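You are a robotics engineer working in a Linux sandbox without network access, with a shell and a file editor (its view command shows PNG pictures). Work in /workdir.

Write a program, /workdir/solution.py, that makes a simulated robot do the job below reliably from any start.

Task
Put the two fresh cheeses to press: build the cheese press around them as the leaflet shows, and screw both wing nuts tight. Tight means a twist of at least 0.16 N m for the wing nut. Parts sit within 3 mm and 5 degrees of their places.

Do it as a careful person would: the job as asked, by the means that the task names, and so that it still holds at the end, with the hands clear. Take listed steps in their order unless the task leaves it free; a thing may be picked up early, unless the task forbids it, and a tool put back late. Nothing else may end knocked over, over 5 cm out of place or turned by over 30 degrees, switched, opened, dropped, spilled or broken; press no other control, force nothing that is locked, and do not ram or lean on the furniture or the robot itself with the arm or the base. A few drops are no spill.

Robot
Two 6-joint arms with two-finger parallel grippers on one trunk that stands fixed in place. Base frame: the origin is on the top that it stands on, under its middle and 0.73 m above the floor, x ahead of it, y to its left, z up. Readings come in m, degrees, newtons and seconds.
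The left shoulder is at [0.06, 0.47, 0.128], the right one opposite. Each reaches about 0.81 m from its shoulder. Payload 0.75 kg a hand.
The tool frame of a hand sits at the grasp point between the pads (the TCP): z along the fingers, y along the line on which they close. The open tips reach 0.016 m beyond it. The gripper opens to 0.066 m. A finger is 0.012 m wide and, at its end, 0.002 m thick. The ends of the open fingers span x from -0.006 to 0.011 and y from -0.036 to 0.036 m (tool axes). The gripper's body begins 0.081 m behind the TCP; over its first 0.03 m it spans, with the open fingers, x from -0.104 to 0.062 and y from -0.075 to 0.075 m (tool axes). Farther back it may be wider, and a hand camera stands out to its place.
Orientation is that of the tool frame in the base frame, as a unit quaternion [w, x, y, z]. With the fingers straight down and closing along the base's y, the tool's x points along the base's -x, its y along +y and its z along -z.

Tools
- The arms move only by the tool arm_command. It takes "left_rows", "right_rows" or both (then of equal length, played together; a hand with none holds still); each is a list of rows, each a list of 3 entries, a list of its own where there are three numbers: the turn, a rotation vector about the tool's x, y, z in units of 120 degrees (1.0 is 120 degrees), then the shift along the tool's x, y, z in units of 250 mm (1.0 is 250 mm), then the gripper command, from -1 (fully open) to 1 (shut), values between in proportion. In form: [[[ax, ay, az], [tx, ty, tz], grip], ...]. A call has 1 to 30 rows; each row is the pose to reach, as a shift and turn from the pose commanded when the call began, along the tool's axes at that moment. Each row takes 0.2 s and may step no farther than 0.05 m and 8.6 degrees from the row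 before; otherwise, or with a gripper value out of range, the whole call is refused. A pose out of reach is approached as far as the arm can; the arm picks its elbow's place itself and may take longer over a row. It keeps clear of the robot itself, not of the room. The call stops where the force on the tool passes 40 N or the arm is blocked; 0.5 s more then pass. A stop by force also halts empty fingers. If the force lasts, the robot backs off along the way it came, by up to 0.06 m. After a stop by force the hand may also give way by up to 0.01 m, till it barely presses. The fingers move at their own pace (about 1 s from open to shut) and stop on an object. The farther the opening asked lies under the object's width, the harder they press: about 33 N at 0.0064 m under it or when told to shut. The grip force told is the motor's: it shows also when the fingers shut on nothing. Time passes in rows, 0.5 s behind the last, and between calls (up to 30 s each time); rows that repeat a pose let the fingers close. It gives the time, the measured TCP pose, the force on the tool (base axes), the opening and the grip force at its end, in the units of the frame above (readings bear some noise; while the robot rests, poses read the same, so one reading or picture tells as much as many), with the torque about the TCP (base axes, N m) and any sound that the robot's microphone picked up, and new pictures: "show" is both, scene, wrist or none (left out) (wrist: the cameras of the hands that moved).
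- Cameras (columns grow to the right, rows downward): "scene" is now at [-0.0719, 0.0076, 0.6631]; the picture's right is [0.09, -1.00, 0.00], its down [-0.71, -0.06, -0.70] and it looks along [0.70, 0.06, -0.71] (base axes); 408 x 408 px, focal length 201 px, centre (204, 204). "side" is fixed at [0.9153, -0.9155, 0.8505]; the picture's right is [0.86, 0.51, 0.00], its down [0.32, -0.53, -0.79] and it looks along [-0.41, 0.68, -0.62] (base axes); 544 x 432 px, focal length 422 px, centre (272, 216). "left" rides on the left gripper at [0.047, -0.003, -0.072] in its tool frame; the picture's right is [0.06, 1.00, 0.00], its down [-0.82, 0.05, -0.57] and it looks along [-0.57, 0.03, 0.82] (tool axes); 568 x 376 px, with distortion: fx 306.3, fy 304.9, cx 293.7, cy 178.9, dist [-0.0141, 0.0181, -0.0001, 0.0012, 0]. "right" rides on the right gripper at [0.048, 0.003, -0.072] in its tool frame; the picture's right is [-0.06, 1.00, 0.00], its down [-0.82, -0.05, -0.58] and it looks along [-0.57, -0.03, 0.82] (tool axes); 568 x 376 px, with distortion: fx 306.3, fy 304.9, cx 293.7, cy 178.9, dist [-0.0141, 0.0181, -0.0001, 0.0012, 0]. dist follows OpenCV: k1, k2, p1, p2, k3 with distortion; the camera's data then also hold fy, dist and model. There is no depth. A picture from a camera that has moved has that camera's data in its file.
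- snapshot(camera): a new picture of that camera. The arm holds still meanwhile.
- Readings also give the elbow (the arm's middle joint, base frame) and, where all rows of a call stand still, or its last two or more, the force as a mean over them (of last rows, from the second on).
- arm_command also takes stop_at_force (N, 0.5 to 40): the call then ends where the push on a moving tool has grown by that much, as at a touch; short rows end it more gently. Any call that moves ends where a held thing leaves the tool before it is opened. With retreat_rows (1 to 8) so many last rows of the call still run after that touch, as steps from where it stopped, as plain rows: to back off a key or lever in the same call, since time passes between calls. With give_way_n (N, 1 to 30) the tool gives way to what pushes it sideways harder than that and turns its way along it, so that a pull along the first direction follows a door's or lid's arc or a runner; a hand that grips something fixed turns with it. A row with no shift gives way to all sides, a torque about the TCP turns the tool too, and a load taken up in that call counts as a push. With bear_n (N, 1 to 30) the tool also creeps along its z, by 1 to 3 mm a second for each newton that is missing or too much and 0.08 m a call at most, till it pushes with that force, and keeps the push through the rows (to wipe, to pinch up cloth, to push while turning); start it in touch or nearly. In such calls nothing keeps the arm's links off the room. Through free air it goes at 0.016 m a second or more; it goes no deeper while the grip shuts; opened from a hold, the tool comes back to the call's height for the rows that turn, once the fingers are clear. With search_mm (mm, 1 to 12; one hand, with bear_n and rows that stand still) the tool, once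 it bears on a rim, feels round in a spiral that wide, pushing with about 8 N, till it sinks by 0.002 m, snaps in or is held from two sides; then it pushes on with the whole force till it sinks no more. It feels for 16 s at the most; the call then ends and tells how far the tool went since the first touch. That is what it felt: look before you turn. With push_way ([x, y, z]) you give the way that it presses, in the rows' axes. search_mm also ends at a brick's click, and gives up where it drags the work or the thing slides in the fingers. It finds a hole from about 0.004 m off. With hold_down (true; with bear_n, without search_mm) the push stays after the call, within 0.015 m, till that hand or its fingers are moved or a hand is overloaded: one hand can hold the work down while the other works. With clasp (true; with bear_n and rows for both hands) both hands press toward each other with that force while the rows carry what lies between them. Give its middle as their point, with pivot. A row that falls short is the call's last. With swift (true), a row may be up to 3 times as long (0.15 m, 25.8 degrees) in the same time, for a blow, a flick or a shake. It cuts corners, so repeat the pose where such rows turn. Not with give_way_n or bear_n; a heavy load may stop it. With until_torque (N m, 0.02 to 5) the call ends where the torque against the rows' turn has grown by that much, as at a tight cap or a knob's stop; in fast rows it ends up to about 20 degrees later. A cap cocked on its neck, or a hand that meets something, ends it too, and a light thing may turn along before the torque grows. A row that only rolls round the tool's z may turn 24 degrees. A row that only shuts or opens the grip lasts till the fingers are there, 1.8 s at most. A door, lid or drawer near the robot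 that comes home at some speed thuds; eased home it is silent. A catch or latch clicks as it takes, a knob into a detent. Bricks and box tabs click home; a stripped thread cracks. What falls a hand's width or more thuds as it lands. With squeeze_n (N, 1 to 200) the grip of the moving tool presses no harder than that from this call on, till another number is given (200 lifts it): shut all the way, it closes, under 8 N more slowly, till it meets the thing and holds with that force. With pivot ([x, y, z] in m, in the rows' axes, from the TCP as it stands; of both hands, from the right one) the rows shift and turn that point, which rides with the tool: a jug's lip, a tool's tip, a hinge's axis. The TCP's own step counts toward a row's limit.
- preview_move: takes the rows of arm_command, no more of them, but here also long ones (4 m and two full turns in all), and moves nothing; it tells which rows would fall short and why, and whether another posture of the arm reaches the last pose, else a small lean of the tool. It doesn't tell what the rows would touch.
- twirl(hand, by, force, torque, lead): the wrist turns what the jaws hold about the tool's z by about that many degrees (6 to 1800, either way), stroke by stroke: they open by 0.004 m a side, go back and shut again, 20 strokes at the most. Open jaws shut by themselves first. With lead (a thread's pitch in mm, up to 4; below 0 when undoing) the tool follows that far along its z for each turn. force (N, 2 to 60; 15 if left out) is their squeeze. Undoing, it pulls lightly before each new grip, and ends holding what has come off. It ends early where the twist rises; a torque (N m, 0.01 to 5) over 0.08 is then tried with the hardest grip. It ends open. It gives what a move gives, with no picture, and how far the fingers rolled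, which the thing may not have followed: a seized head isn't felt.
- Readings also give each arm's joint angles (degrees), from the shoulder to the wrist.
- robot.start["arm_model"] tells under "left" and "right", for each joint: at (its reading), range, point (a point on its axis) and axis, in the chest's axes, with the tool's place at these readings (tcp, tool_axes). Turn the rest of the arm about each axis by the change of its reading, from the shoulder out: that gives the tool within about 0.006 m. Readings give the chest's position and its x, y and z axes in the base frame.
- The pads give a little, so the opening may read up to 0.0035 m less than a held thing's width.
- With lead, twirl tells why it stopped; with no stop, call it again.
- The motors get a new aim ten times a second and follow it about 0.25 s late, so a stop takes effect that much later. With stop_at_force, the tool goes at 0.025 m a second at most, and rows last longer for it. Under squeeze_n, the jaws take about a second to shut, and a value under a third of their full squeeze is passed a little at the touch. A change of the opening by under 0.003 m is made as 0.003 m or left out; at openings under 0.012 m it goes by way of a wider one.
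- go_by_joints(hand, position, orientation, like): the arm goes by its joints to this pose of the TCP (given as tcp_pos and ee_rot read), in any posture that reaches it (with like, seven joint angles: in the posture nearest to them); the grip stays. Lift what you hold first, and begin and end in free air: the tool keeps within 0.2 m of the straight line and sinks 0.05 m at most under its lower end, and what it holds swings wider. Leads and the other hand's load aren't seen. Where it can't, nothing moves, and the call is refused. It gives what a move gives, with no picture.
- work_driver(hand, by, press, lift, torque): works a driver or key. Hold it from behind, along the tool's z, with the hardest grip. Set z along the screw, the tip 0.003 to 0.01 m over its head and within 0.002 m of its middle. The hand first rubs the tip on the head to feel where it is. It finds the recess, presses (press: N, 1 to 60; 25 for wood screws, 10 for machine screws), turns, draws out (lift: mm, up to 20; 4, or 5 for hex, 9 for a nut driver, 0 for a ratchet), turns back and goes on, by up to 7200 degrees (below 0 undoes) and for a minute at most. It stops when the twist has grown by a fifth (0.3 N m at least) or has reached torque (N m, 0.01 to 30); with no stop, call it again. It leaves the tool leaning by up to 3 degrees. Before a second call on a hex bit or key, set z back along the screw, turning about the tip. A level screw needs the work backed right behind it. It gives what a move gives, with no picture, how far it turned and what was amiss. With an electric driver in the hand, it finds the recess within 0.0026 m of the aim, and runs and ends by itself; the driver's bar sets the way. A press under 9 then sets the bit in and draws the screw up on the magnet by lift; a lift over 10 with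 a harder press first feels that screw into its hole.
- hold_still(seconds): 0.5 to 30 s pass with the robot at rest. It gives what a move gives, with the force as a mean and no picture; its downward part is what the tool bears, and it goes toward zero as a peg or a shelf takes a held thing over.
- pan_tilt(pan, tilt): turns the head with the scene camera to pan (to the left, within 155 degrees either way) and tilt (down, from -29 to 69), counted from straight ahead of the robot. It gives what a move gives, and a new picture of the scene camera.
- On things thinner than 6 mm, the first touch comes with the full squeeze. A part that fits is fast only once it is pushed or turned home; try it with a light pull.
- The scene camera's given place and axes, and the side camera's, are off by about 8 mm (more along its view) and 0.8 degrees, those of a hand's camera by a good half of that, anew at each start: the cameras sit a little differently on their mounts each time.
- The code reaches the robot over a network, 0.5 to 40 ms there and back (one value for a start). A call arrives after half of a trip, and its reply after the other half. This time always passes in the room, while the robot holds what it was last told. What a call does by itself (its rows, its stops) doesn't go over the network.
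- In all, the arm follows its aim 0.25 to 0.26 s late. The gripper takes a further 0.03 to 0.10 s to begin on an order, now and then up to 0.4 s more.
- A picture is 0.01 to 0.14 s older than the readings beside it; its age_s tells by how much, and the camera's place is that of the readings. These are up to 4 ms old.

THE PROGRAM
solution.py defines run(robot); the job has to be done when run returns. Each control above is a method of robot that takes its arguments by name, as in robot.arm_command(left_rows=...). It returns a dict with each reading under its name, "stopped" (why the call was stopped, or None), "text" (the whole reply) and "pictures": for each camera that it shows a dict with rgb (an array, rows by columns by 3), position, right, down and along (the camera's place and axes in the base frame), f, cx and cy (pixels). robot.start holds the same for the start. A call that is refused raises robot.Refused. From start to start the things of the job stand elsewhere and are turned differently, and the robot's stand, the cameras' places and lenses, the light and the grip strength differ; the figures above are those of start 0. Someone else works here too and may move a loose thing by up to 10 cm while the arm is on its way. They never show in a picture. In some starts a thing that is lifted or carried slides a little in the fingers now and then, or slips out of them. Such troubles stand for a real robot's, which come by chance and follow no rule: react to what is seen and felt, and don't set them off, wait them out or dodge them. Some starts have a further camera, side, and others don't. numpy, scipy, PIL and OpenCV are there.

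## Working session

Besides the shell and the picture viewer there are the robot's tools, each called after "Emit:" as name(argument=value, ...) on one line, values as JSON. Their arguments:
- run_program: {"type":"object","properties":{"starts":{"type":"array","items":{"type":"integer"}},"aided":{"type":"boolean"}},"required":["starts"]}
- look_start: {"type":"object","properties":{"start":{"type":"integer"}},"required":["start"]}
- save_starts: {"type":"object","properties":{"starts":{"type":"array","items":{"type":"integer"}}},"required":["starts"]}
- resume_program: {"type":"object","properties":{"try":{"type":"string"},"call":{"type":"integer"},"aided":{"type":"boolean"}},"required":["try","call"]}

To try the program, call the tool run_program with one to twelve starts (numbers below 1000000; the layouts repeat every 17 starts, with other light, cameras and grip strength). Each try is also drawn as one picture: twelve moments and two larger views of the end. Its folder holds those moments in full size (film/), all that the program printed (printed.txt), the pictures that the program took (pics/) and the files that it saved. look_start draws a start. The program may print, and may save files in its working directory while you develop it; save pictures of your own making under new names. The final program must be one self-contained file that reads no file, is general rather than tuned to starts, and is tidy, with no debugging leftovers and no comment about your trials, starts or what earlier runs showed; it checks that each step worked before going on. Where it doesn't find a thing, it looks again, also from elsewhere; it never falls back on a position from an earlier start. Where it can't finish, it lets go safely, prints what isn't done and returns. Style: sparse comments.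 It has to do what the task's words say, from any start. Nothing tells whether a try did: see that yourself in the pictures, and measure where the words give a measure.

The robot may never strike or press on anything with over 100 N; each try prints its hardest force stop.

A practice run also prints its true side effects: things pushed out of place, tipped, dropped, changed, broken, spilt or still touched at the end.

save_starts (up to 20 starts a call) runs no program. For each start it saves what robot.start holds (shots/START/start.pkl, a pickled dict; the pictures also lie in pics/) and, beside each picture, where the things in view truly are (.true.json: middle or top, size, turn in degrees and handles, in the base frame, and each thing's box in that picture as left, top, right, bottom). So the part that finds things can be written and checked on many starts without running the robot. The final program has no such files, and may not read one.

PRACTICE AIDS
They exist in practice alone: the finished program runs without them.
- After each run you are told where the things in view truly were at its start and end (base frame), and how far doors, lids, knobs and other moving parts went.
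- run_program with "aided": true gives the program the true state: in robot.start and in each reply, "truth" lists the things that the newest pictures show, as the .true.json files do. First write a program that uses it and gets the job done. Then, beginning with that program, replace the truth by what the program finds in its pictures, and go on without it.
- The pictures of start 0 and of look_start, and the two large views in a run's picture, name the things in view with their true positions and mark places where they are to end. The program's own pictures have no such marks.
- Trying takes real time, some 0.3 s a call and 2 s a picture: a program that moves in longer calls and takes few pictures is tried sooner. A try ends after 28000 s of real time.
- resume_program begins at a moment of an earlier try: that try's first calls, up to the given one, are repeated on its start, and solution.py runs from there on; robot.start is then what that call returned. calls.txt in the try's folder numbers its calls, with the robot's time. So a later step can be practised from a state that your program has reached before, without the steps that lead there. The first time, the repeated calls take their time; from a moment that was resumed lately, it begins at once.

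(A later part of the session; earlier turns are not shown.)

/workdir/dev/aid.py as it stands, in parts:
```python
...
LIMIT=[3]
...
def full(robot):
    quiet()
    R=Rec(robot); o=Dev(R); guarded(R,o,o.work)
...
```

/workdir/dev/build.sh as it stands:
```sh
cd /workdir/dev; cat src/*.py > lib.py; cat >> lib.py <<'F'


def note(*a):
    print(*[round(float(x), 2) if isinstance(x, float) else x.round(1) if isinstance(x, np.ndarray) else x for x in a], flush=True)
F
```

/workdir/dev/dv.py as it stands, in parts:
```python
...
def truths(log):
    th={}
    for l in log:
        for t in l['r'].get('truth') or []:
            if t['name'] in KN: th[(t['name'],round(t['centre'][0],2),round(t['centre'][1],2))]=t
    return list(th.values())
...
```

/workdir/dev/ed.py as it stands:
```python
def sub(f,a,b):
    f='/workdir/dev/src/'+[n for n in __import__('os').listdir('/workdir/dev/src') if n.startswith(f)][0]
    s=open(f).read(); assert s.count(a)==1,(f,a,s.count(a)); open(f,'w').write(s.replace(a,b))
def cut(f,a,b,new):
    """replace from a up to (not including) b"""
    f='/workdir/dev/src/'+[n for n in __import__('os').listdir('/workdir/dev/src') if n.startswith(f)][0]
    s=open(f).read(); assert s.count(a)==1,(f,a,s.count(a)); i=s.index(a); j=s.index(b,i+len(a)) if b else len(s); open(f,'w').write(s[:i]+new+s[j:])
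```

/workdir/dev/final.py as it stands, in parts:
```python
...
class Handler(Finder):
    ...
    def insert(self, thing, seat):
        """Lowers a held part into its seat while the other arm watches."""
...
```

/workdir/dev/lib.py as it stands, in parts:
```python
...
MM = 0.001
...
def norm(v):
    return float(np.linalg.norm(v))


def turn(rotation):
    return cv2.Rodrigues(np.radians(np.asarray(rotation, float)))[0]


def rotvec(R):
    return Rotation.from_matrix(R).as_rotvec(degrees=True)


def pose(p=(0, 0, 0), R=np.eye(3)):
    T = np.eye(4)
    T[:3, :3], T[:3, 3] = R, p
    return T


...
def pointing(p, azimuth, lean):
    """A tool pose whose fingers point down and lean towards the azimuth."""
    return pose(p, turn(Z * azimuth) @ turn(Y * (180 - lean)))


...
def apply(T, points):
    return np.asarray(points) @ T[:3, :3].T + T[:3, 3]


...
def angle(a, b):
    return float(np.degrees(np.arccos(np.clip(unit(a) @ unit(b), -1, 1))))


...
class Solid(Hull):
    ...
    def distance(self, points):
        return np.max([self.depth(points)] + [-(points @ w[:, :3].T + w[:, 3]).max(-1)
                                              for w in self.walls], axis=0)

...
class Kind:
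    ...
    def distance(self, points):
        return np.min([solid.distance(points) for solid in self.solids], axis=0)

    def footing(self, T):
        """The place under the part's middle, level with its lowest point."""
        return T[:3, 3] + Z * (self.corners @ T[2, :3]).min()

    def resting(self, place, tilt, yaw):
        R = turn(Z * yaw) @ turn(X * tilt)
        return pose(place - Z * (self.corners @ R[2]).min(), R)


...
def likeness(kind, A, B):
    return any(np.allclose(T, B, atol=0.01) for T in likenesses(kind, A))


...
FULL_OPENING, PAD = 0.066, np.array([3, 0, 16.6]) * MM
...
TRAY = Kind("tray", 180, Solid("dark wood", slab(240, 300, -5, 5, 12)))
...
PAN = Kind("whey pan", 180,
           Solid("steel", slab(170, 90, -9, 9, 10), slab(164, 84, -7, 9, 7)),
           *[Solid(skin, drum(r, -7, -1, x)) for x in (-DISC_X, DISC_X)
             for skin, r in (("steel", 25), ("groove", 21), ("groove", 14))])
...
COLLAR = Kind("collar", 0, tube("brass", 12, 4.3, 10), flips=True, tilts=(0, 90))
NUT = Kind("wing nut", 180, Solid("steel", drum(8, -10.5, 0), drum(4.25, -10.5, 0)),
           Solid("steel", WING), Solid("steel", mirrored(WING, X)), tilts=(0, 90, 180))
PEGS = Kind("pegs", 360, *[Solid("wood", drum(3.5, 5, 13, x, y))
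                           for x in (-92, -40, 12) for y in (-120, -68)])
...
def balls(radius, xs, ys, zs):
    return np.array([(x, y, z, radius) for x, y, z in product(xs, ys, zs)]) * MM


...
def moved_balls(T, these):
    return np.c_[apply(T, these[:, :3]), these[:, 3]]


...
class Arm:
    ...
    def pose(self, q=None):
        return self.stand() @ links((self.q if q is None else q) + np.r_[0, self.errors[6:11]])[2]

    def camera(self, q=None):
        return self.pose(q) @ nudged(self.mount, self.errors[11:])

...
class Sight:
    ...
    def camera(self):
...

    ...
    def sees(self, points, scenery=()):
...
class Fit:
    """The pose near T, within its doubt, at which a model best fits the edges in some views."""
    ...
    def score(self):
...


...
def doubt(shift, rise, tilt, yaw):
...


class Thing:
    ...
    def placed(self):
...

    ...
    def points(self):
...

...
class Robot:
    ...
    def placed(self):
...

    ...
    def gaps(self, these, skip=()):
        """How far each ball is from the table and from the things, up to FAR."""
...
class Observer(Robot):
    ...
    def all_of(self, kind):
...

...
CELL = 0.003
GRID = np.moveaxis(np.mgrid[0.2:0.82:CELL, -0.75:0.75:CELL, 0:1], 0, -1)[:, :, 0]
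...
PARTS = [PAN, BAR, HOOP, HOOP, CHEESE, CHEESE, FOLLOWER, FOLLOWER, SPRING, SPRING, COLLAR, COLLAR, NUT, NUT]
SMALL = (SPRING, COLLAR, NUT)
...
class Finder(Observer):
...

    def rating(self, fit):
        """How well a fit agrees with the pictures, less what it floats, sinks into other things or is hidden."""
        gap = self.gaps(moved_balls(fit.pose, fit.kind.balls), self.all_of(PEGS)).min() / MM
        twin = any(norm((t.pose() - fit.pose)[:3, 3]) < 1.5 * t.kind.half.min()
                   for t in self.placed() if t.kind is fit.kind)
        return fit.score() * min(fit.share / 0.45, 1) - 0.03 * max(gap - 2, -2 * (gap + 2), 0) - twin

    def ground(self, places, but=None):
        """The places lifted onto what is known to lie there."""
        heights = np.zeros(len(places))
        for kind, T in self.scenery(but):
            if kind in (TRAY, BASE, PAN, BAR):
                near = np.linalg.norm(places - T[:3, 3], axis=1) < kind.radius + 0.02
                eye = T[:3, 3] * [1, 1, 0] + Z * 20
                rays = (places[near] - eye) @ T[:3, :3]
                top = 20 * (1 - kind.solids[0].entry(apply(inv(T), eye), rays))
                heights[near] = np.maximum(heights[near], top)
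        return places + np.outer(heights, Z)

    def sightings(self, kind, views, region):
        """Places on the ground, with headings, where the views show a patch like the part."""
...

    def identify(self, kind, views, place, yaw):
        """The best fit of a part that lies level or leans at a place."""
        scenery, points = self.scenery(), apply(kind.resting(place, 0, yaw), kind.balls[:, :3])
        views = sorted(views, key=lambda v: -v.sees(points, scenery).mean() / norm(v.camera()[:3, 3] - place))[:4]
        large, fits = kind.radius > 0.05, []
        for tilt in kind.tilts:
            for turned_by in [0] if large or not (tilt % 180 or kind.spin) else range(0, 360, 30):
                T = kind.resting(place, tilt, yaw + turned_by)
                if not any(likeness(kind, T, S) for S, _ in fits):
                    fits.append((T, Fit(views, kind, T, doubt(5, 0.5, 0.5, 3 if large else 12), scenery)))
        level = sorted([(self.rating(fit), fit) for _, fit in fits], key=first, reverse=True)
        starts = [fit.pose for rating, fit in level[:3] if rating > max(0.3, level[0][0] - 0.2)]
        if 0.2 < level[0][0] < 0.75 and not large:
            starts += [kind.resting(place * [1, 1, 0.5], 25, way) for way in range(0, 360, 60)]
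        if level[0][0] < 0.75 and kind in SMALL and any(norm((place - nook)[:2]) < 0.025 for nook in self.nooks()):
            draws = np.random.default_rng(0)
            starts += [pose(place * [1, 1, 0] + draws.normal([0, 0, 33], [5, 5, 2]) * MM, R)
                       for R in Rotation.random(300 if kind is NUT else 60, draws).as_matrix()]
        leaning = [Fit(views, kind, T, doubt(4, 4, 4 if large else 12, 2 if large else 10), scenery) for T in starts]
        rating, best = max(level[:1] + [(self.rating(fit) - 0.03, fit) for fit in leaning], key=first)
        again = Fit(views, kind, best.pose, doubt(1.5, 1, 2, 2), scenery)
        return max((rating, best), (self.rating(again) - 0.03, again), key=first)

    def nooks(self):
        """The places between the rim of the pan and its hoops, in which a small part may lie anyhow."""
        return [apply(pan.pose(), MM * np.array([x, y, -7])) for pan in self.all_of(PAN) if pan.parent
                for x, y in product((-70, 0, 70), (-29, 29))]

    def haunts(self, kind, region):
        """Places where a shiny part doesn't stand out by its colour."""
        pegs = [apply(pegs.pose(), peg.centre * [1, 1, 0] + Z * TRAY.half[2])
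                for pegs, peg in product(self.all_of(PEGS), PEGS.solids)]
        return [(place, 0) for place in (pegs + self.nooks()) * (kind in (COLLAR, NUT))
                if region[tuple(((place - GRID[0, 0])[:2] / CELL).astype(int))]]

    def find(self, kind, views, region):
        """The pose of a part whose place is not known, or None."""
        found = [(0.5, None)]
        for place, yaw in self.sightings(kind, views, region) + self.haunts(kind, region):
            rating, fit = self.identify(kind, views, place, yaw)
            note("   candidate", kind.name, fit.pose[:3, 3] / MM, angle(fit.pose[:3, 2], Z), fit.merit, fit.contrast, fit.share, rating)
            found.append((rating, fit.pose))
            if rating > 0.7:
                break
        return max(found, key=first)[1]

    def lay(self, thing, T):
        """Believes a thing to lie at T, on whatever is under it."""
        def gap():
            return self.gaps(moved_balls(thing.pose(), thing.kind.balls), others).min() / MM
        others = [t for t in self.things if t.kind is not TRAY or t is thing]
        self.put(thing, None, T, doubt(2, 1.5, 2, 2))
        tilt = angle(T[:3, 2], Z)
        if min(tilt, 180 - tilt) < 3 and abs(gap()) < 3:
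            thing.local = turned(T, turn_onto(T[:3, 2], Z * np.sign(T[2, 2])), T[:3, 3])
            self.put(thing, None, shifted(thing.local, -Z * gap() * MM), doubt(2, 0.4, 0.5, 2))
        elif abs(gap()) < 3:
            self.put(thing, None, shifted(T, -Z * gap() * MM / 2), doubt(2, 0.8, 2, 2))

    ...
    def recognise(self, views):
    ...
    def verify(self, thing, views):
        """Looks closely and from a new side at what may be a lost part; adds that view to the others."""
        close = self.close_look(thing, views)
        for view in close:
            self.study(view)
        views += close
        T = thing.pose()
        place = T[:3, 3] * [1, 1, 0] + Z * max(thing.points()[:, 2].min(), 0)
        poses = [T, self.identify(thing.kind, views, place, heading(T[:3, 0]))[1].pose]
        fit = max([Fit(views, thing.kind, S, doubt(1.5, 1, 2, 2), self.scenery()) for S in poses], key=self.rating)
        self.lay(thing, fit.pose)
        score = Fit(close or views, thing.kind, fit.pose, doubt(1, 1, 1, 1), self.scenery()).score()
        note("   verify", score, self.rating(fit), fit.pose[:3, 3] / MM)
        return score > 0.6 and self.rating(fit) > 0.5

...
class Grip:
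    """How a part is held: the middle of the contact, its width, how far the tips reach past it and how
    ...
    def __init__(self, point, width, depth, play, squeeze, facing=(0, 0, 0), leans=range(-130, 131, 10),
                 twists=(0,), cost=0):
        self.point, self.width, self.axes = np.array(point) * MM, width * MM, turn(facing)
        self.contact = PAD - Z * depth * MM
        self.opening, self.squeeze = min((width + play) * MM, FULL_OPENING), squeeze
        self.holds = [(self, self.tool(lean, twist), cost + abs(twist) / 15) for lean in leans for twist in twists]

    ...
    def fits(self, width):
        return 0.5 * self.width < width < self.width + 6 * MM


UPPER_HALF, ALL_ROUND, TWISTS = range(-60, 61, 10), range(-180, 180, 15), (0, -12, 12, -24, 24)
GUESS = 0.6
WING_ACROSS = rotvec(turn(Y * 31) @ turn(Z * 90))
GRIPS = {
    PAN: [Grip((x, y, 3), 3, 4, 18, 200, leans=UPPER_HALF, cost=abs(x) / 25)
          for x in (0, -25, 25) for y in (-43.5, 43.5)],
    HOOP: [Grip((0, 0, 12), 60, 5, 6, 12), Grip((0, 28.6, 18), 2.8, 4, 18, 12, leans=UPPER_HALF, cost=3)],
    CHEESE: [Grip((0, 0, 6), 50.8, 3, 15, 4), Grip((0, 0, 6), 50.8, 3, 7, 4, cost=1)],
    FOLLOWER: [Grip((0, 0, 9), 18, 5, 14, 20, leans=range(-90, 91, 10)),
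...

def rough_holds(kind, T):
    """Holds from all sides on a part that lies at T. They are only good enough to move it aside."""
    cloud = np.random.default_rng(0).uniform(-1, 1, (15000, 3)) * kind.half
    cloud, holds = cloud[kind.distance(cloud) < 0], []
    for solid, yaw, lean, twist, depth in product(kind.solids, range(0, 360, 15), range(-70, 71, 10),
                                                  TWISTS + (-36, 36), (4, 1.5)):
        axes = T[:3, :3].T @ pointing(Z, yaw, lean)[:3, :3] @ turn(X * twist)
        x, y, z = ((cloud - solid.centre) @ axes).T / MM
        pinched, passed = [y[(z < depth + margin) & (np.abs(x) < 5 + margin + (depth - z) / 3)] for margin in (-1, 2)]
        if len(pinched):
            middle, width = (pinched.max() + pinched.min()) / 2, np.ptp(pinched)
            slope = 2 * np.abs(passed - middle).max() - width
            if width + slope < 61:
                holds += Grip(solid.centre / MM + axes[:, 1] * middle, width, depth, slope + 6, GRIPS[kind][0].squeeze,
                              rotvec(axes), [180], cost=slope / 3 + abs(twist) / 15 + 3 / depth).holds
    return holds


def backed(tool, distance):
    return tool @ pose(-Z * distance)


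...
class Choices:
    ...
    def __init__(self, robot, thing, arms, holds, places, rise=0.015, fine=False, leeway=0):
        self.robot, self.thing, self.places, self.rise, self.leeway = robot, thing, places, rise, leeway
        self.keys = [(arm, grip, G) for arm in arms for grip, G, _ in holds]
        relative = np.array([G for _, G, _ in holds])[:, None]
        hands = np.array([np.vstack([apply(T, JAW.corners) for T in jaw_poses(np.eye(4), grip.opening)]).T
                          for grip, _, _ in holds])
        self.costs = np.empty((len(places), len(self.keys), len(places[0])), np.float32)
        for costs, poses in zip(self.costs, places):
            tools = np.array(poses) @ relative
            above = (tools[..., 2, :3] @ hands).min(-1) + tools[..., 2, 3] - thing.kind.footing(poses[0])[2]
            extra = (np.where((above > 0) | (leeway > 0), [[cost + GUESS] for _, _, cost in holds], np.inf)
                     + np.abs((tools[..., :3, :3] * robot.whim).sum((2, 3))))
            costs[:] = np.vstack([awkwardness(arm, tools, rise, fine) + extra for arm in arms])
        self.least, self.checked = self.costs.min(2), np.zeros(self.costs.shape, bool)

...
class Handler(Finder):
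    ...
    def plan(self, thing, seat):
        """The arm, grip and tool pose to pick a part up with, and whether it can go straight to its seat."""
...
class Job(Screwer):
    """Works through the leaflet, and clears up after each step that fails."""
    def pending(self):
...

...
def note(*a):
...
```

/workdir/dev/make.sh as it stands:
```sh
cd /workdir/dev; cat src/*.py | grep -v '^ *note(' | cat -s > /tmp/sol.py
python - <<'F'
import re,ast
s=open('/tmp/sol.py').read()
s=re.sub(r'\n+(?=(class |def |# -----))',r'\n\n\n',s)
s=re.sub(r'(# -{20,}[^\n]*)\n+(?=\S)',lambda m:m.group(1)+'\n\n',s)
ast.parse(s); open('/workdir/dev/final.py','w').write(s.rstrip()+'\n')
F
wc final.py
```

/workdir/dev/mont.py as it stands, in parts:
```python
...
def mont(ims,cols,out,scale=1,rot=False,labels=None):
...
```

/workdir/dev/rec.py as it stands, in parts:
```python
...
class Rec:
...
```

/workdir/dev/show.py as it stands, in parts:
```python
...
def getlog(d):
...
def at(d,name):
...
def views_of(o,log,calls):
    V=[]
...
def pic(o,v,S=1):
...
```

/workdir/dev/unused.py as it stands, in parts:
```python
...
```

```bash
cd /workdir/dev; export OMP_NUM_THREADS=1 OPENBLAS_NUM_THREADS=1; cat > t104.py <<'F'
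from show import *
d=glob.glob('/workdir/runs/065*')[0]; o=at(d,'found_598*'); log=getlog(d)
o.things=[t for t in o.things if t.kind is not NUT]
V=views_of(o,log,range(555,582))
for a in o.arms: a.q=PARKED.astype(float)
ims=[]
for p in ((327,-27.7,20),(338,-86,20)):
    r,f=o.identify(NUT,V,np.array(p)*MM,0); print(r,f.pose[:3,3]/MM)
    t=o.add(NUT,f.pose,doubt(1,1,1,1)); print('top',t.points()[:,2].max()/MM)
    try:
        arm,grip,G,s=o.plan(t,o.pending()[0]); T=t.pose()@G; print(arm.side,grip.width,grip.opening,T[:3,3]/MM,T[:3,2],T[:3,1])
    except Trouble as e: print(e)
for v in V[:9]: ims.append(pic(o,v))
mont(ims,3,'m.png')
F
python t104.py
```

```text
0.47951497072860705 [326.75 -27.7   31.14]
top 39.73506842078084
   direct inf False
   rough 0 left 24.34 33.15
left 0.02433812953320374 0.03314840211002001 [320.94 -31.97  51.92] [ 0.43 -0.25 -0.87] [ 0.5   0.87 -0.  ]
0.7796898402754395 [338.29 -85.86  31.71]
top 42.272549391585315
   direct inf False
a wing nut lies where no hand can get at it
```

View /workdir/dev/m.png

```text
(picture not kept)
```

```bash
cd /workdir/dev; export OMP_NUM_THREADS=1 OPENBLAS_NUM_THREADS=1; python - <<'F'
from ed import *
cut('i_grip','def rough_holds(','def backed(','''def rough_holds(kind, T):
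    """Holds from all sides on a part that lies at T. They are only good enough to move it aside."""
    cloud = np.random.default_rng(0).uniform(-1, 1, (15000, 3)) * kind.half
    cloud, holds = cloud[kind.distance(cloud) < 0], []
    for solid, yaw, lean, twist, depth in product(kind.solids, range(0, 360, 15), range(-70, 71, 10),
                                                  TWISTS + (-36, 36), (4, 1.5, -1.5, -4)):
        axes = T[:3, :3].T @ pointing(Z, yaw, lean)[:3, :3] @ turn(X * twist)
        x, y, z = ((cloud - solid.centre) @ axes).T / MM
        pinched, passed = [y[(z < depth + margin) & (np.abs(x) < 5 + margin + (depth - z) / 3)] for margin in (-1, 2)]
        if len(pinched) > 20:
            middle, width = (pinched.max() + pinched.min()) / 2, np.ptp(pinched)
            slope = 2 * np.abs(passed - middle).max() - width
            if width + slope < 61:
                grip = Grip(solid.centre / MM + axes[:, 1] * middle, width, depth, slope + 6, GRIPS[kind][0].squeeze,
                            rotvec(axes), [180], cost=slope / 3 + abs(twist) / 15 + (5.5 - depth) / 2)
                grip.thinnest = 1.5 * MM
                holds += grip.holds
    return holds


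''')
sub('i_grip','''        self.contact = PAD - Z * depth * MM
''','''        self.contact, self.thinnest = PAD - Z * depth * MM, self.width / 2
''')
sub('i_grip','return 0.5 * self.width < width <','return self.thinnest < width <')
sub('i_grip','''            extra = (np.where((above > 0) | (leeway > 0), [[cost + GUESS] for _, _, cost in holds], np.inf)
                     + np.abs((tools[..., :3, :3] * robot.whim).sum((2, 3))))''','''            extra = (np.where((above > 0) | (leeway > 0), [[cost + GUESS] for _, _, cost in holds], np.inf)
                     + np.abs((tools[..., :3, :3] * robot.whim).sum((2, 3))) + PERCH * ground * (len(places) > 1))''')
sub('i_grip','''            tools = np.array(poses) @ relative
''','''            tools, ground = np.array(poses) @ relative, thing.kind.footing(poses[0])[2]
''')
sub('i_grip','tools[..., 2, 3] - thing.kind.footing(poses[0])[2]','tools[..., 2, 3] - ground')
sub('i_grip','GUESS = 0.6\n','GUESS, PERCH = 0.6, 15  # costs: of a clearance not yet checked, and of each metre that a resting place is high\n')
F
bash build.sh; sed -i 's/range(555,582))/range(555,582))/; s/^for v in V\[:9\].*//; s/^mont.*//' t104.py; time python t104.py
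```

```text
0.47951497072860705 [326.75 -27.7   31.14]
top 39.73506842078084
   direct inf False
   rough 0 left 24.34 33.15
left 0.02433812953320374 0.03314840211002001 [320.94 -31.97  51.92] [ 0.43 -0.25 -0.87] [ 0.5   0.87 -0.  ]
0.7796898402754395 [338.29 -85.86  31.71]
top 42.272549391585315
   direct inf False
   rough 0 right 5.93 12.97
right 0.005931269336880643 0.01297307546954826 [321.95 -81.68  50.94] [ 0.34  0.   -0.94] [0. 1. 0.]
real	1m58.873s
user	1m58.258s
sys	0m0.344s
```

```bash
cd /workdir/dev; export OMP_NUM_THREADS=1 OPENBLAS_NUM_THREADS=1; python - <<'F'
from ed import *
cut('h_seek','    def rating(self, fit):','    def ground(','''    def nooks(self):
        """The places between the rim of the pan and its hoops, in which a small part may lie anyhow."""
        return [apply(pan.pose(), MM * np.array([x, y, -7])) for pan in self.all_of(PAN) if pan.parent
                for x, y in product((-70, 0, 70), (-29, 29))]

    def in_nook(self, place):
        return any(norm(place - nook) < 0.025 for nook in self.nooks())

    def evidence(self, fit):
        """How much the pictures speak for a fit. Steel in the pan has no contrast to show."""
        plain = fit.kind is NUT and self.in_nook(fit.pose[:3, 3])
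        return (fit.merit + 0.12 if plain else fit.score()) * min(fit.share / 0.45, 1)

    def rating(self, fit):
        """The evidence for a fit, less what it floats or sinks into other things."""
        gap = self.gaps(moved_balls(fit.pose, fit.kind.balls), self.all_of(PEGS)).min() / MM
        twin = any(norm((t.pose() - fit.pose)[:3, 3]) < 1.5 * t.kind.half.min()
                   for t in self.placed() if t.kind is fit.kind)
        return self.evidence(fit) - 0.03 * max(gap - 2, -2 * (gap + 2), 0) - twin

''')
cut('h_seek','    def identify(','    def lay(','''    def identify(self, kind, views, place, yaw):
        """The best fit of a part that lies level or leans at a place."""
        scenery, points = self.scenery(), apply(kind.resting(place, 0, yaw), kind.balls[:, :3])
        wedged = kind in SMALL and len(views) > 4 and self.in_nook(place)
        views = sorted(views, key=lambda v: -v.sees(points, scenery).mean() / norm(v.camera()[:3, 3] - place))[:4]
        large, fits = kind.radius > 0.05, []
        for tilt in kind.tilts:
            for turned_by in [0] if large or not (tilt % 180 or kind.spin) else range(0, 360, 30):
                T = kind.resting(place, tilt, yaw + turned_by)
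                if not any(likeness(kind, T, S) for S, _ in fits):
                    fits.append((T, Fit(views, kind, T, doubt(5, 0.5, 0.5, 3 if large else 12), scenery)))
        level = sorted([(self.rating(fit), fit) for _, fit in fits], key=first, reverse=True)
        starts = [fit.pose for rating, fit in level[:3] if rating > max(0.3, level[0][0] - 0.2)]
        if 0.2 < level[0][0] < 0.75 and not large:
            starts += [kind.resting(place * [1, 1, 0.5], 25, way) for way in range(0, 360, 60)]
        if level[0][0] < 0.75 and wedged:
            draws = np.random.default_rng(0)
            starts += [pose(place * [1, 1, 0] + draws.normal([0, 0, 33], [5, 5, 2]) * MM, R)
                       for R in Rotation.random(300 if kind is NUT else 60, draws).as_matrix()]
        leaning = [Fit(views, kind, T, doubt(4, 4, 4 if large else 12, 2 if large else 10), scenery) for T in starts]
        rating, best = max(level[:1] + [(self.rating(fit) - 0.03, fit) for fit in leaning], key=first)
        again = Fit(views, kind, best.pose, doubt(1.5, 1, 2, 2), scenery)
        return max((rating, best), (self.rating(again) - 0.03, again), key=first)

    def haunts(self, kind, views, region):
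        """Places where a shiny part doesn't stand out by its colour. It takes many views to rule a nook out."""
        pegs = [apply(pegs.pose(), peg.centre * [1, 1, 0] + Z * TRAY.half[2])
                for pegs, peg in product(self.all_of(PEGS), PEGS.solids)]
        return [(place, 0) for place in pegs + self.nooks() * (len(views) > 4)
                if kind in (COLLAR, NUT) and region[tuple(((place - GRID[0, 0])[:2] / CELL).astype(int))]]

    def find(self, kind, views, region):
        """The pose of a part whose place is not known, or None."""
        found = [(0.5, None)]
        for place, yaw in self.sightings(kind, views, region) + self.haunts(kind, views, region):
            rating, fit = self.identify(kind, views, place, yaw)
            note("   candidate", kind.name, fit.pose[:3, 3] / MM, angle(fit.pose[:3, 2], Z), fit.merit, fit.contrast, fit.share, rating)
            found.append((rating, fit.pose))
            if rating > 0.7:
                break
        return max(found, key=first)[1]

''')
sub('h_seek','''        score = Fit(close or views, thing.kind, fit.pose, doubt(1, 1, 1, 1), self.scenery()).score()
''','''        score = self.evidence(Fit(close or views, thing.kind, fit.pose, doubt(1, 1, 1, 1), self.scenery()))
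''')
F
bash build.sh; cat > t105.py <<'F'
"""recognition regression on logged surveys"""
from show import *
import lib
lib.note=lambda *a:None
class C: pass
for d in sorted(glob.glob('/workdir/runs/062*')+glob.glob('/workdir/runs/059*'))[int(sys.argv[1])::2]:
    try: log=getlog(d)
    except Exception: continue
    c=C(); c.start=log[0]['r']; o=Job(c)
    calls=[i for i in sorted(log) if i and log[i]['r']['pictures']][:14]
    V=views_of(o,log,calls); o.recognise(V)
    tr=truths([log[i] for i in [0]+calls]); worst=[]
    for t in o.things:
        if t.kind in PARTS:
            e=min([norm(np.array(x['centre'])-t.pose()[:3,3])/MM for x in tr if KN[x['name']] is t.kind],default=99)
            if t.lost or e>6: worst.append((t.kind.name,t.lost,round(e)))
    print(d[-3:],worst,flush=True)
F
(python t105.py 0 > a.txt & python t105.py 1 > b.txt; wait); cat a.txt b.txt
```

```text
Still running in the background as job /tmp/bash_jobs.1000/16adcdba0ce0 (pid 31279).
```

```bash
cd /workdir/dev; cat a.txt b.txt; cat /tmp/bash_jobs.1000/16adcdba0ce0/stderr
```

```text
155 []
157 []
159 []
161 []
163 [('spring', False, 7), ('collar', False, 6), ('collar', False, 6), ('wing nut', False, 7), ('wing nut', False, 7)]
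167 []
165 []
168 []
171 []
173 []
175 []
156 []
160 []
162 []
164 []
169 [('hoop', False, 8), ('hoop', False, 7), ('cheese', False, 8), ('cheese', False, 7), ('follower', False, 7), ('follower', False, 8)]
166 [('hoop', False, 6), ('hoop', False, 6), ('cheese', False, 7), ('follower', False, 6), ('follower', False, 7), ('spring', False, 6), ('collar', False, 6), ('wing nut', False, 6), ('wing nut', False, 7)]
170 []
172 []
174 []
```

Emit:
resume_program(try="062_start172", call=405, aided=true)

```text
start 172: the program ran to its end; ended at 3277 s after 416 calls; force stops 0; side effects: cp hoop is still touched; cp nut is still touched; picture: runs/066_start172/film.png
truly, at the start (base frame, m): cheese press base middle [0.438, -0.075, 0.08], turned 152.0 degrees; whey pan middle [0.381, -0.461, 0.019], turned 37.0 degrees; press bar middle [0.468, -0.271, 0.019], turned -173.0 degrees; cheese hoop middle [0.636, 0.146, 0.03], turned -47.0 degrees; fresh cheese middle [0.458, 0.164, 0.025], turned -54.0 degrees; cheese follower middle [0.404, 0.264, 0.028], turned 169.0 degrees; press spring middle [0.591, -0.482, 0.01], turned -175.0 degrees; spring collar middle [0.569, -0.377, 0.015], turned 95.0 degrees; cheese hoop middle [0.602, 0.257, 0.034], turned -129.0 degrees; fresh cheese middle [0.483, 0.289, 0.025], turned 161.0 degrees; cheese follower middle [0.426, 0.368, 0.028], turned 107.0 degrees; press spring middle [0.522, -0.431, 0.025], turned 95.0 degrees; spring collar middle [0.517, -0.382, 0.015], turned 95.0 degrees; wing nut middle [0.565, -0.325, 0.021], turned 95.0 degrees; wing nut middle [0.377, -0.333, 0.018], turned -47.0 degrees; leaflet middle [0.169, -0.1, 0.133], turned 92.0 degrees
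truly, at the end (base frame, m): cheese press base middle [0.362, -0.012, 0.08], turned 90.0 degrees; whey pan middle [0.362, -0.011, 0.027], turned -90.0 degrees; press bar middle [0.362, -0.012, 0.101], turned -90.0 degrees; cheese hoop middle [0.363, -0.051, 0.046], turned -114.0 degrees; cheese follower middle [0.363, -0.051, 0.074], turned 27.0 degrees; press spring middle [0.363, -0.114, 0.125], turned -60.0 degrees; spring collar middle [0.362, -0.114, 0.145], turned 142.0 degrees; cheese hoop middle [0.363, 0.028, 0.046], turned -118.0 degrees; cheese follower middle [0.364, 0.028, 0.074], turned -154.0 degrees; press spring middle [0.363, 0.089, 0.125], turned -137.0 degrees; spring collar middle [0.362, 0.089, 0.145], turned -150.0 degrees; wing nut middle [0.328, -0.062, 0.033], turned -105.0 degrees; wing nut middle [0.333, -0.021, 0.033], turned -94.0 degrees; leaflet middle [0.168, -0.1, 0.133], turned 92.0 degrees; press bar board middle [0.446, -0.348, 0.009], turned 95.0 degrees; cheese hoop board middle [0.484, 0.263, 0.005], turned 93.0 degrees
```

```bash
cd /workdir/runs; d=$(ls -d 066*); grep -E "DROPPED|RESULT|TROUBLE|DEAD|verify|rough|CRASH|Error|width|set down" $d/notes.txt | sed 's/truth.*(array/T (/' | cut -c1-150; ls $d | tr '\n' ' '
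```

```text
   width 11.2
DROPPED (72, 32) 0.125 call 420
   verify 0.71 0.7 [336.1  91.9  30.7]
RESULT lost False [108.  25.  30.] cpu 16 T (([109.,  26.,  31.]), -154.0)]
   width 10.9
DROPPED (-72, 32) 0.125 call 440
   verify 0.41 0.45 [396.5 -88.2  26.4]
   verify 0.67 0.4 [325.  -83.   26.9]
   verify 0.79 0.74 [327.4 -74.5  34.9]
RESULT lost False [-59.  33.  35.] cpu 98 T (([-58.,  33.,  35.]), 92.0)]
TROUBLE a wing nut lies where no hand can get at it
   verify 0.77 0.73 [327.7 -74.5  35. ]
TROUBLE a wing nut lies where no hand can get at it
   verify 0.88 0.83 [327.5 -74.6  34.6]
TROUBLE a wing nut lies where no hand can get at it
   verify 0.75 0.75 [327.4 -74.6  34.9]
   rough 0.0 right 10.89 19.62
   width 10.5
DROPPED (72, -32) 0.125 call 509
   verify 0.66 0.69 [380.6  59.   34.8]
RESULT lost False [ 75. -20.  34.] cpu 258 T (([ 76., -19.,  35.]), -176.0)]
   width 10.9
DROPPED (-72, -32) 0.125 call 539
   verify 0.88 0.77 [391.5 -80.3  34.3]
RESULT lost False [-65. -32.  34.] cpu 308 T (([-64., -31.,  34.]), -94.0)]
   width 12.9
DROPPED (0, 34) 0.125 call 571
   verify 0.91 0.86 [330.7 -25.8  32.6]
RESULT lost False [-10.  30.  32.] cpu 94 T (([-9., 30., 33.]), -94.0)]
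TROUBLE a wing nut lies where no hand can get at it
   verify 0.91 0.88 [330.8 -25.8  32.6]
TROUBLE a wing nut lies where no hand can get at it
   verify 0.89 0.86 [331.1 -25.8  32.2]
TROUBLE a wing nut lies where no hand can get at it
   verify 0.93 0.9 [330.8 -25.8  32.6]
TROUBLE a wing nut lies where no hand can get at it
DEAD
   width 39.9
DROPPED (60, 30) 0.125 call 628
   verify 0.8 0.83 [271.5  52.   10.6]
RESULT lost False [68. 89. 10.] cpu 7 T (([68., 91., 11.]), -113.0)]
   width 39.9
TROUBLE stopped in row 3 (left hand): the held thing left the tool; the commanded pose is now the measured one
   verify 0.86 0.78 [271.1  49.2  10.9]
   rough 0 left 39.35 45.79
   width 39.2
DROPPED (-60, -30) 0.125 call 674
   verify 0.76 0.75 [ 488.3 -119.6   10.7]
RESULT lost False [-103. -129.   10.] cpu 7 T (([-102., -127.,   11.]), 12.0)]
   width 39.9
DROPPED (-60, 30) 0.125 call 698
   verify 0.86 0.81 [327.3 -77.6  32.6]
RESULT lost False [-62.  33.  32.] cpu 181 T (([-61.,  33.,  33.]), -69.0)]
   rough 0.0 right 38.68 45.43
TROUBLE a wing nut is not where it should be
   verify 0.42 0.43 [335.1  65.4  35.9]
   verify 0.39 0.39 [384.4 -91.3  31.5]
   verify 0.87 0.79 [327.3 -77.6  32.5]
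   rough 0.0 right 38.74 45.51
TROUBLE a wing nut is not where it should be
   verify 0.51 0.44 [336.2  60.3  29.5]
   verify 0.87 0.8 [327.3 -77.4  32.7]
   rough 0.0 right 39.75 45.75
   width 39.5
TROUBLE a wing nut is not where it should be
   verify 0.43 0.48 [396.6 -83.6  25.8]
   verify 0.86 0.8 [327.3 -71.9  32.5]
   rough 0.0 right 39.74 45.74
TROUBLE stopped in row 3 (right hand): the held thing left the tool; the commanded pose is now the measured one
DEAD
calls.txt film film.png found_429.pkl found_454.pkl found_526.pkl found_556.pkl found_587.pkl found_639.pkl found_683.pkl found_717.pkl log.pkl notes.txt pics printed.txt solution.py state_end_821.pkl trouble_420.pkl trouble_440.pkl trouble_455.pkl trouble_473.pkl trouble_482.pkl trouble_509.pkl trouble_539.pkl trouble_571.pkl trouble_588.pkl trouble_598.pkl trouble_607.pkl trouble_628.pkl trouble_648.pkl trouble_674.pkl trouble_698.pkl trouble_722.pkl trouble_749.pkl trouble_786.pkl 
```

```bash
cd /workdir/runs; d=$(ls -d 066*); awk '/call 698/{p=1} p' $d/notes.txt | grep -v candidate | cut -c1-140 | head -60; cd ../dev; export OMP_NUM_THREADS=1; python show.py "066*:trouble_722:716-722" "066*:trouble_786:772-786" "066*:trouble_588:586-588"
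```

```text
DROPPED (-60, 30) 0.125 call 698
 call 698
   RECOVER a wing nut is not where it should be
   verify 0.86 0.81 [327.3 -77.6  32.6]
RESULT lost False [-62.  33.  32.] cpu 181 truth [(array([-69.,   8., 209.]), -123.0), (array([-60.,  32., 136.]), -60.0), (array([-61.,  33
   inspect 0.75 1
   direct inf False
   rough 0.0 right 38.68 45.43
   approach 0.75 [-0.1 -0.   0.1 -0.2 -0.2 -0.1]
   approach 0.72 [-0.1 -0.   0.1 -0.2 -0.3 -0.3]
TROUBLE a wing nut is not where it should be
ib.py", line 1708, in approach call 722
   RECOVER a wing nut is not where it should be
   verify 0.42 0.43 [335.1  65.4  35.9]
   verify 0.39 0.39 [384.4 -91.3  31.5]
   verify 0.87 0.79 [327.3 -77.6  32.5]
   inspect 0.76 1
   direct inf False
   rough 0.0 right 38.74 45.51
   approach 0.75 [ 0.  -0.   0.1 -0.1 -0.1 -0.1]
   approach 0.72 [-0.   0.   0.2 -0.2 -0.2 -0.2]
TROUBLE a wing nut is not where it should be
ib.py", line 1708, in approach call 749
   RECOVER a wing nut is not where it should be
   verify 0.51 0.44 [336.2  60.3  29.5]
   verify 0.87 0.8 [327.3 -77.4  32.7]
   inspect 0.68 1
   direct inf False
   rough 0.0 right 39.75 45.75
   approach 0.76 [ 0.  -0.   0.1  0.2 -0.   0. ]
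   approach 0.69 [-0.  -0.1  0.3  0.3  0.   0.1]
   width 39.5
TROUBLE a wing nut is not where it should be
.py", line 1730, in check_hold call 786
   RECOVER a wing nut is not where it should be
   verify 0.43 0.48 [396.6 -83.6  25.8]
   verify 0.86 0.8 [327.3 -71.9  32.5]
   inspect 0.78 1
   direct inf False
   rough 0.0 right 39.74 45.74
   approach 0.77 [-0.2 -0.1  0.1 -0.1 -0.  -0.1]
   approach 0.74 [-0.3 -0.1  0.1 -0.   0.1 -0.1]
   ! 821 stopped in row 3 (right hand): the held thing left the tool; the commanded pose is now the measured one []
TROUBLE stopped in row 3 (right hand): the held thing left the tool; the commanded pose is now the measured one
DEAD
```

View /workdir/dev/m.png

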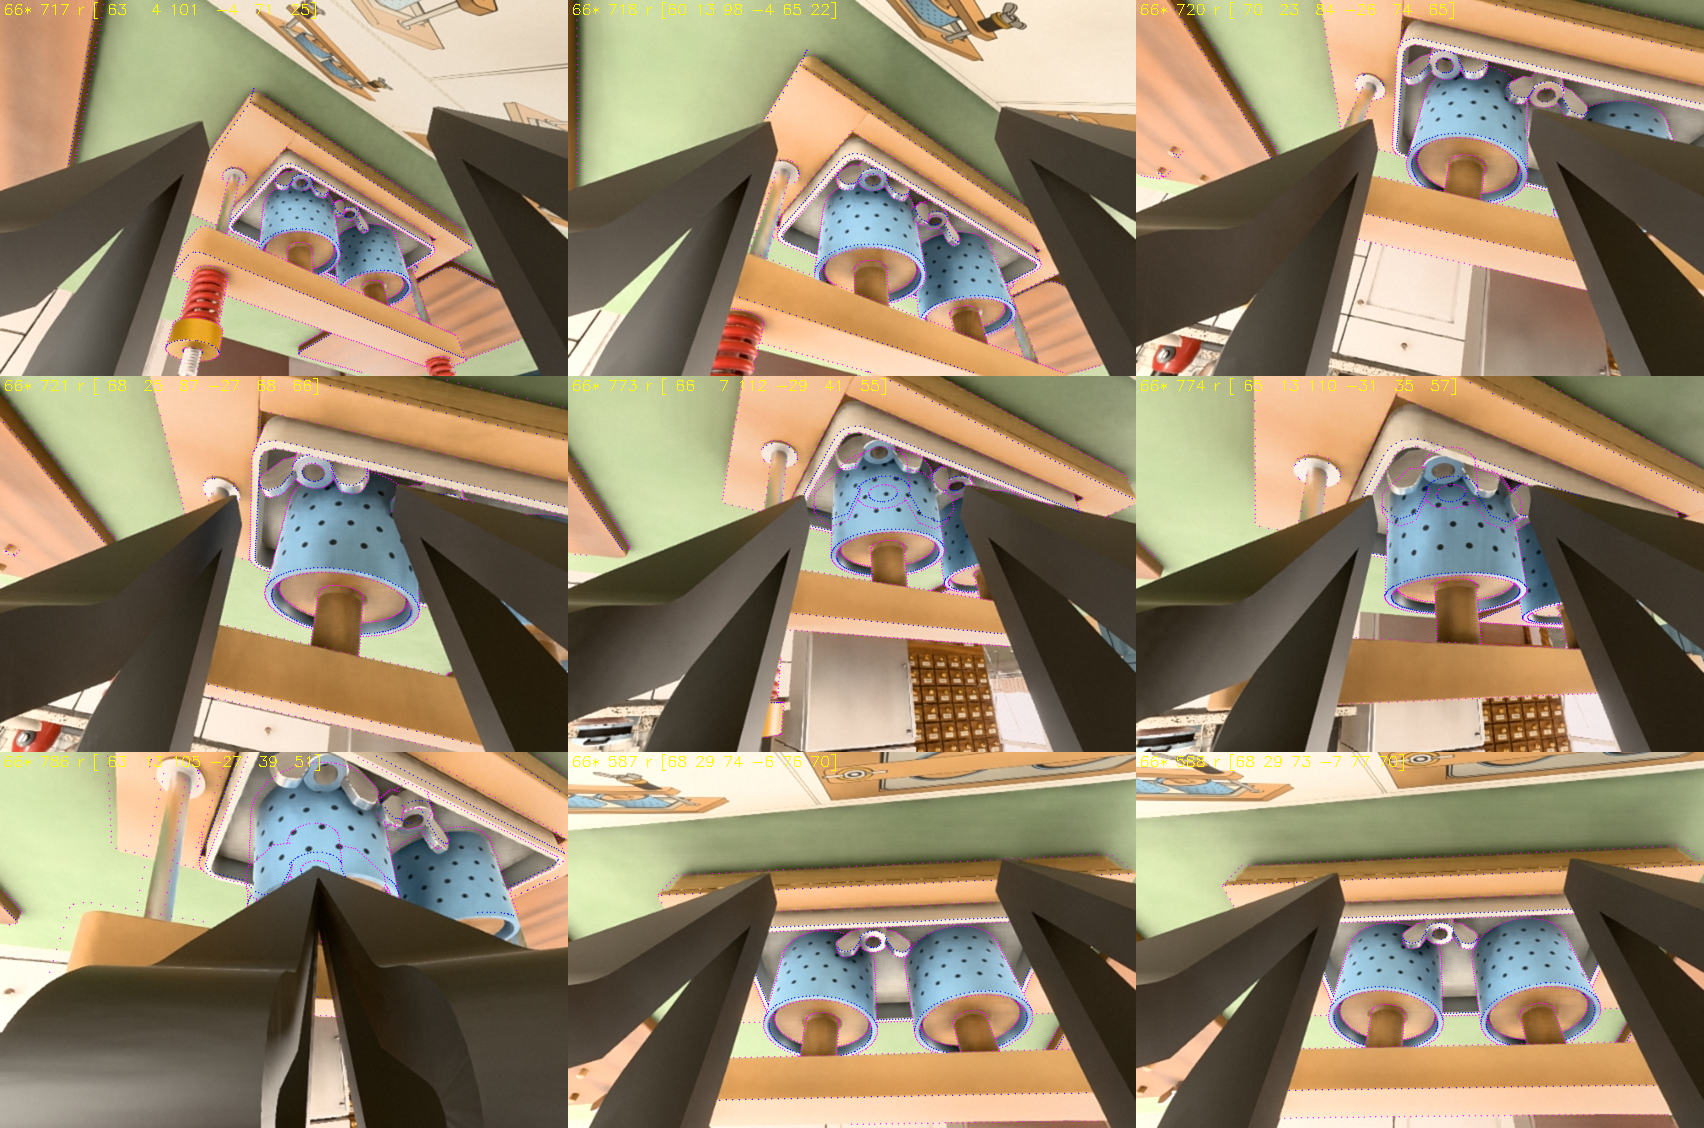

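```bash
cd /workdir/dev; bash build.sh; bash make.sh; python unused.py; awk 'length>120' final.py; cat > ../solution.py <<'F'
import sys; sys.path.insert(0,'/workdir/dev')
from aid import *
def run(robot):
    LIMIT[0]=14
    full(robot)
F
```

```text
  2287  14108 112446 final.py
long lines 0 max 120
```

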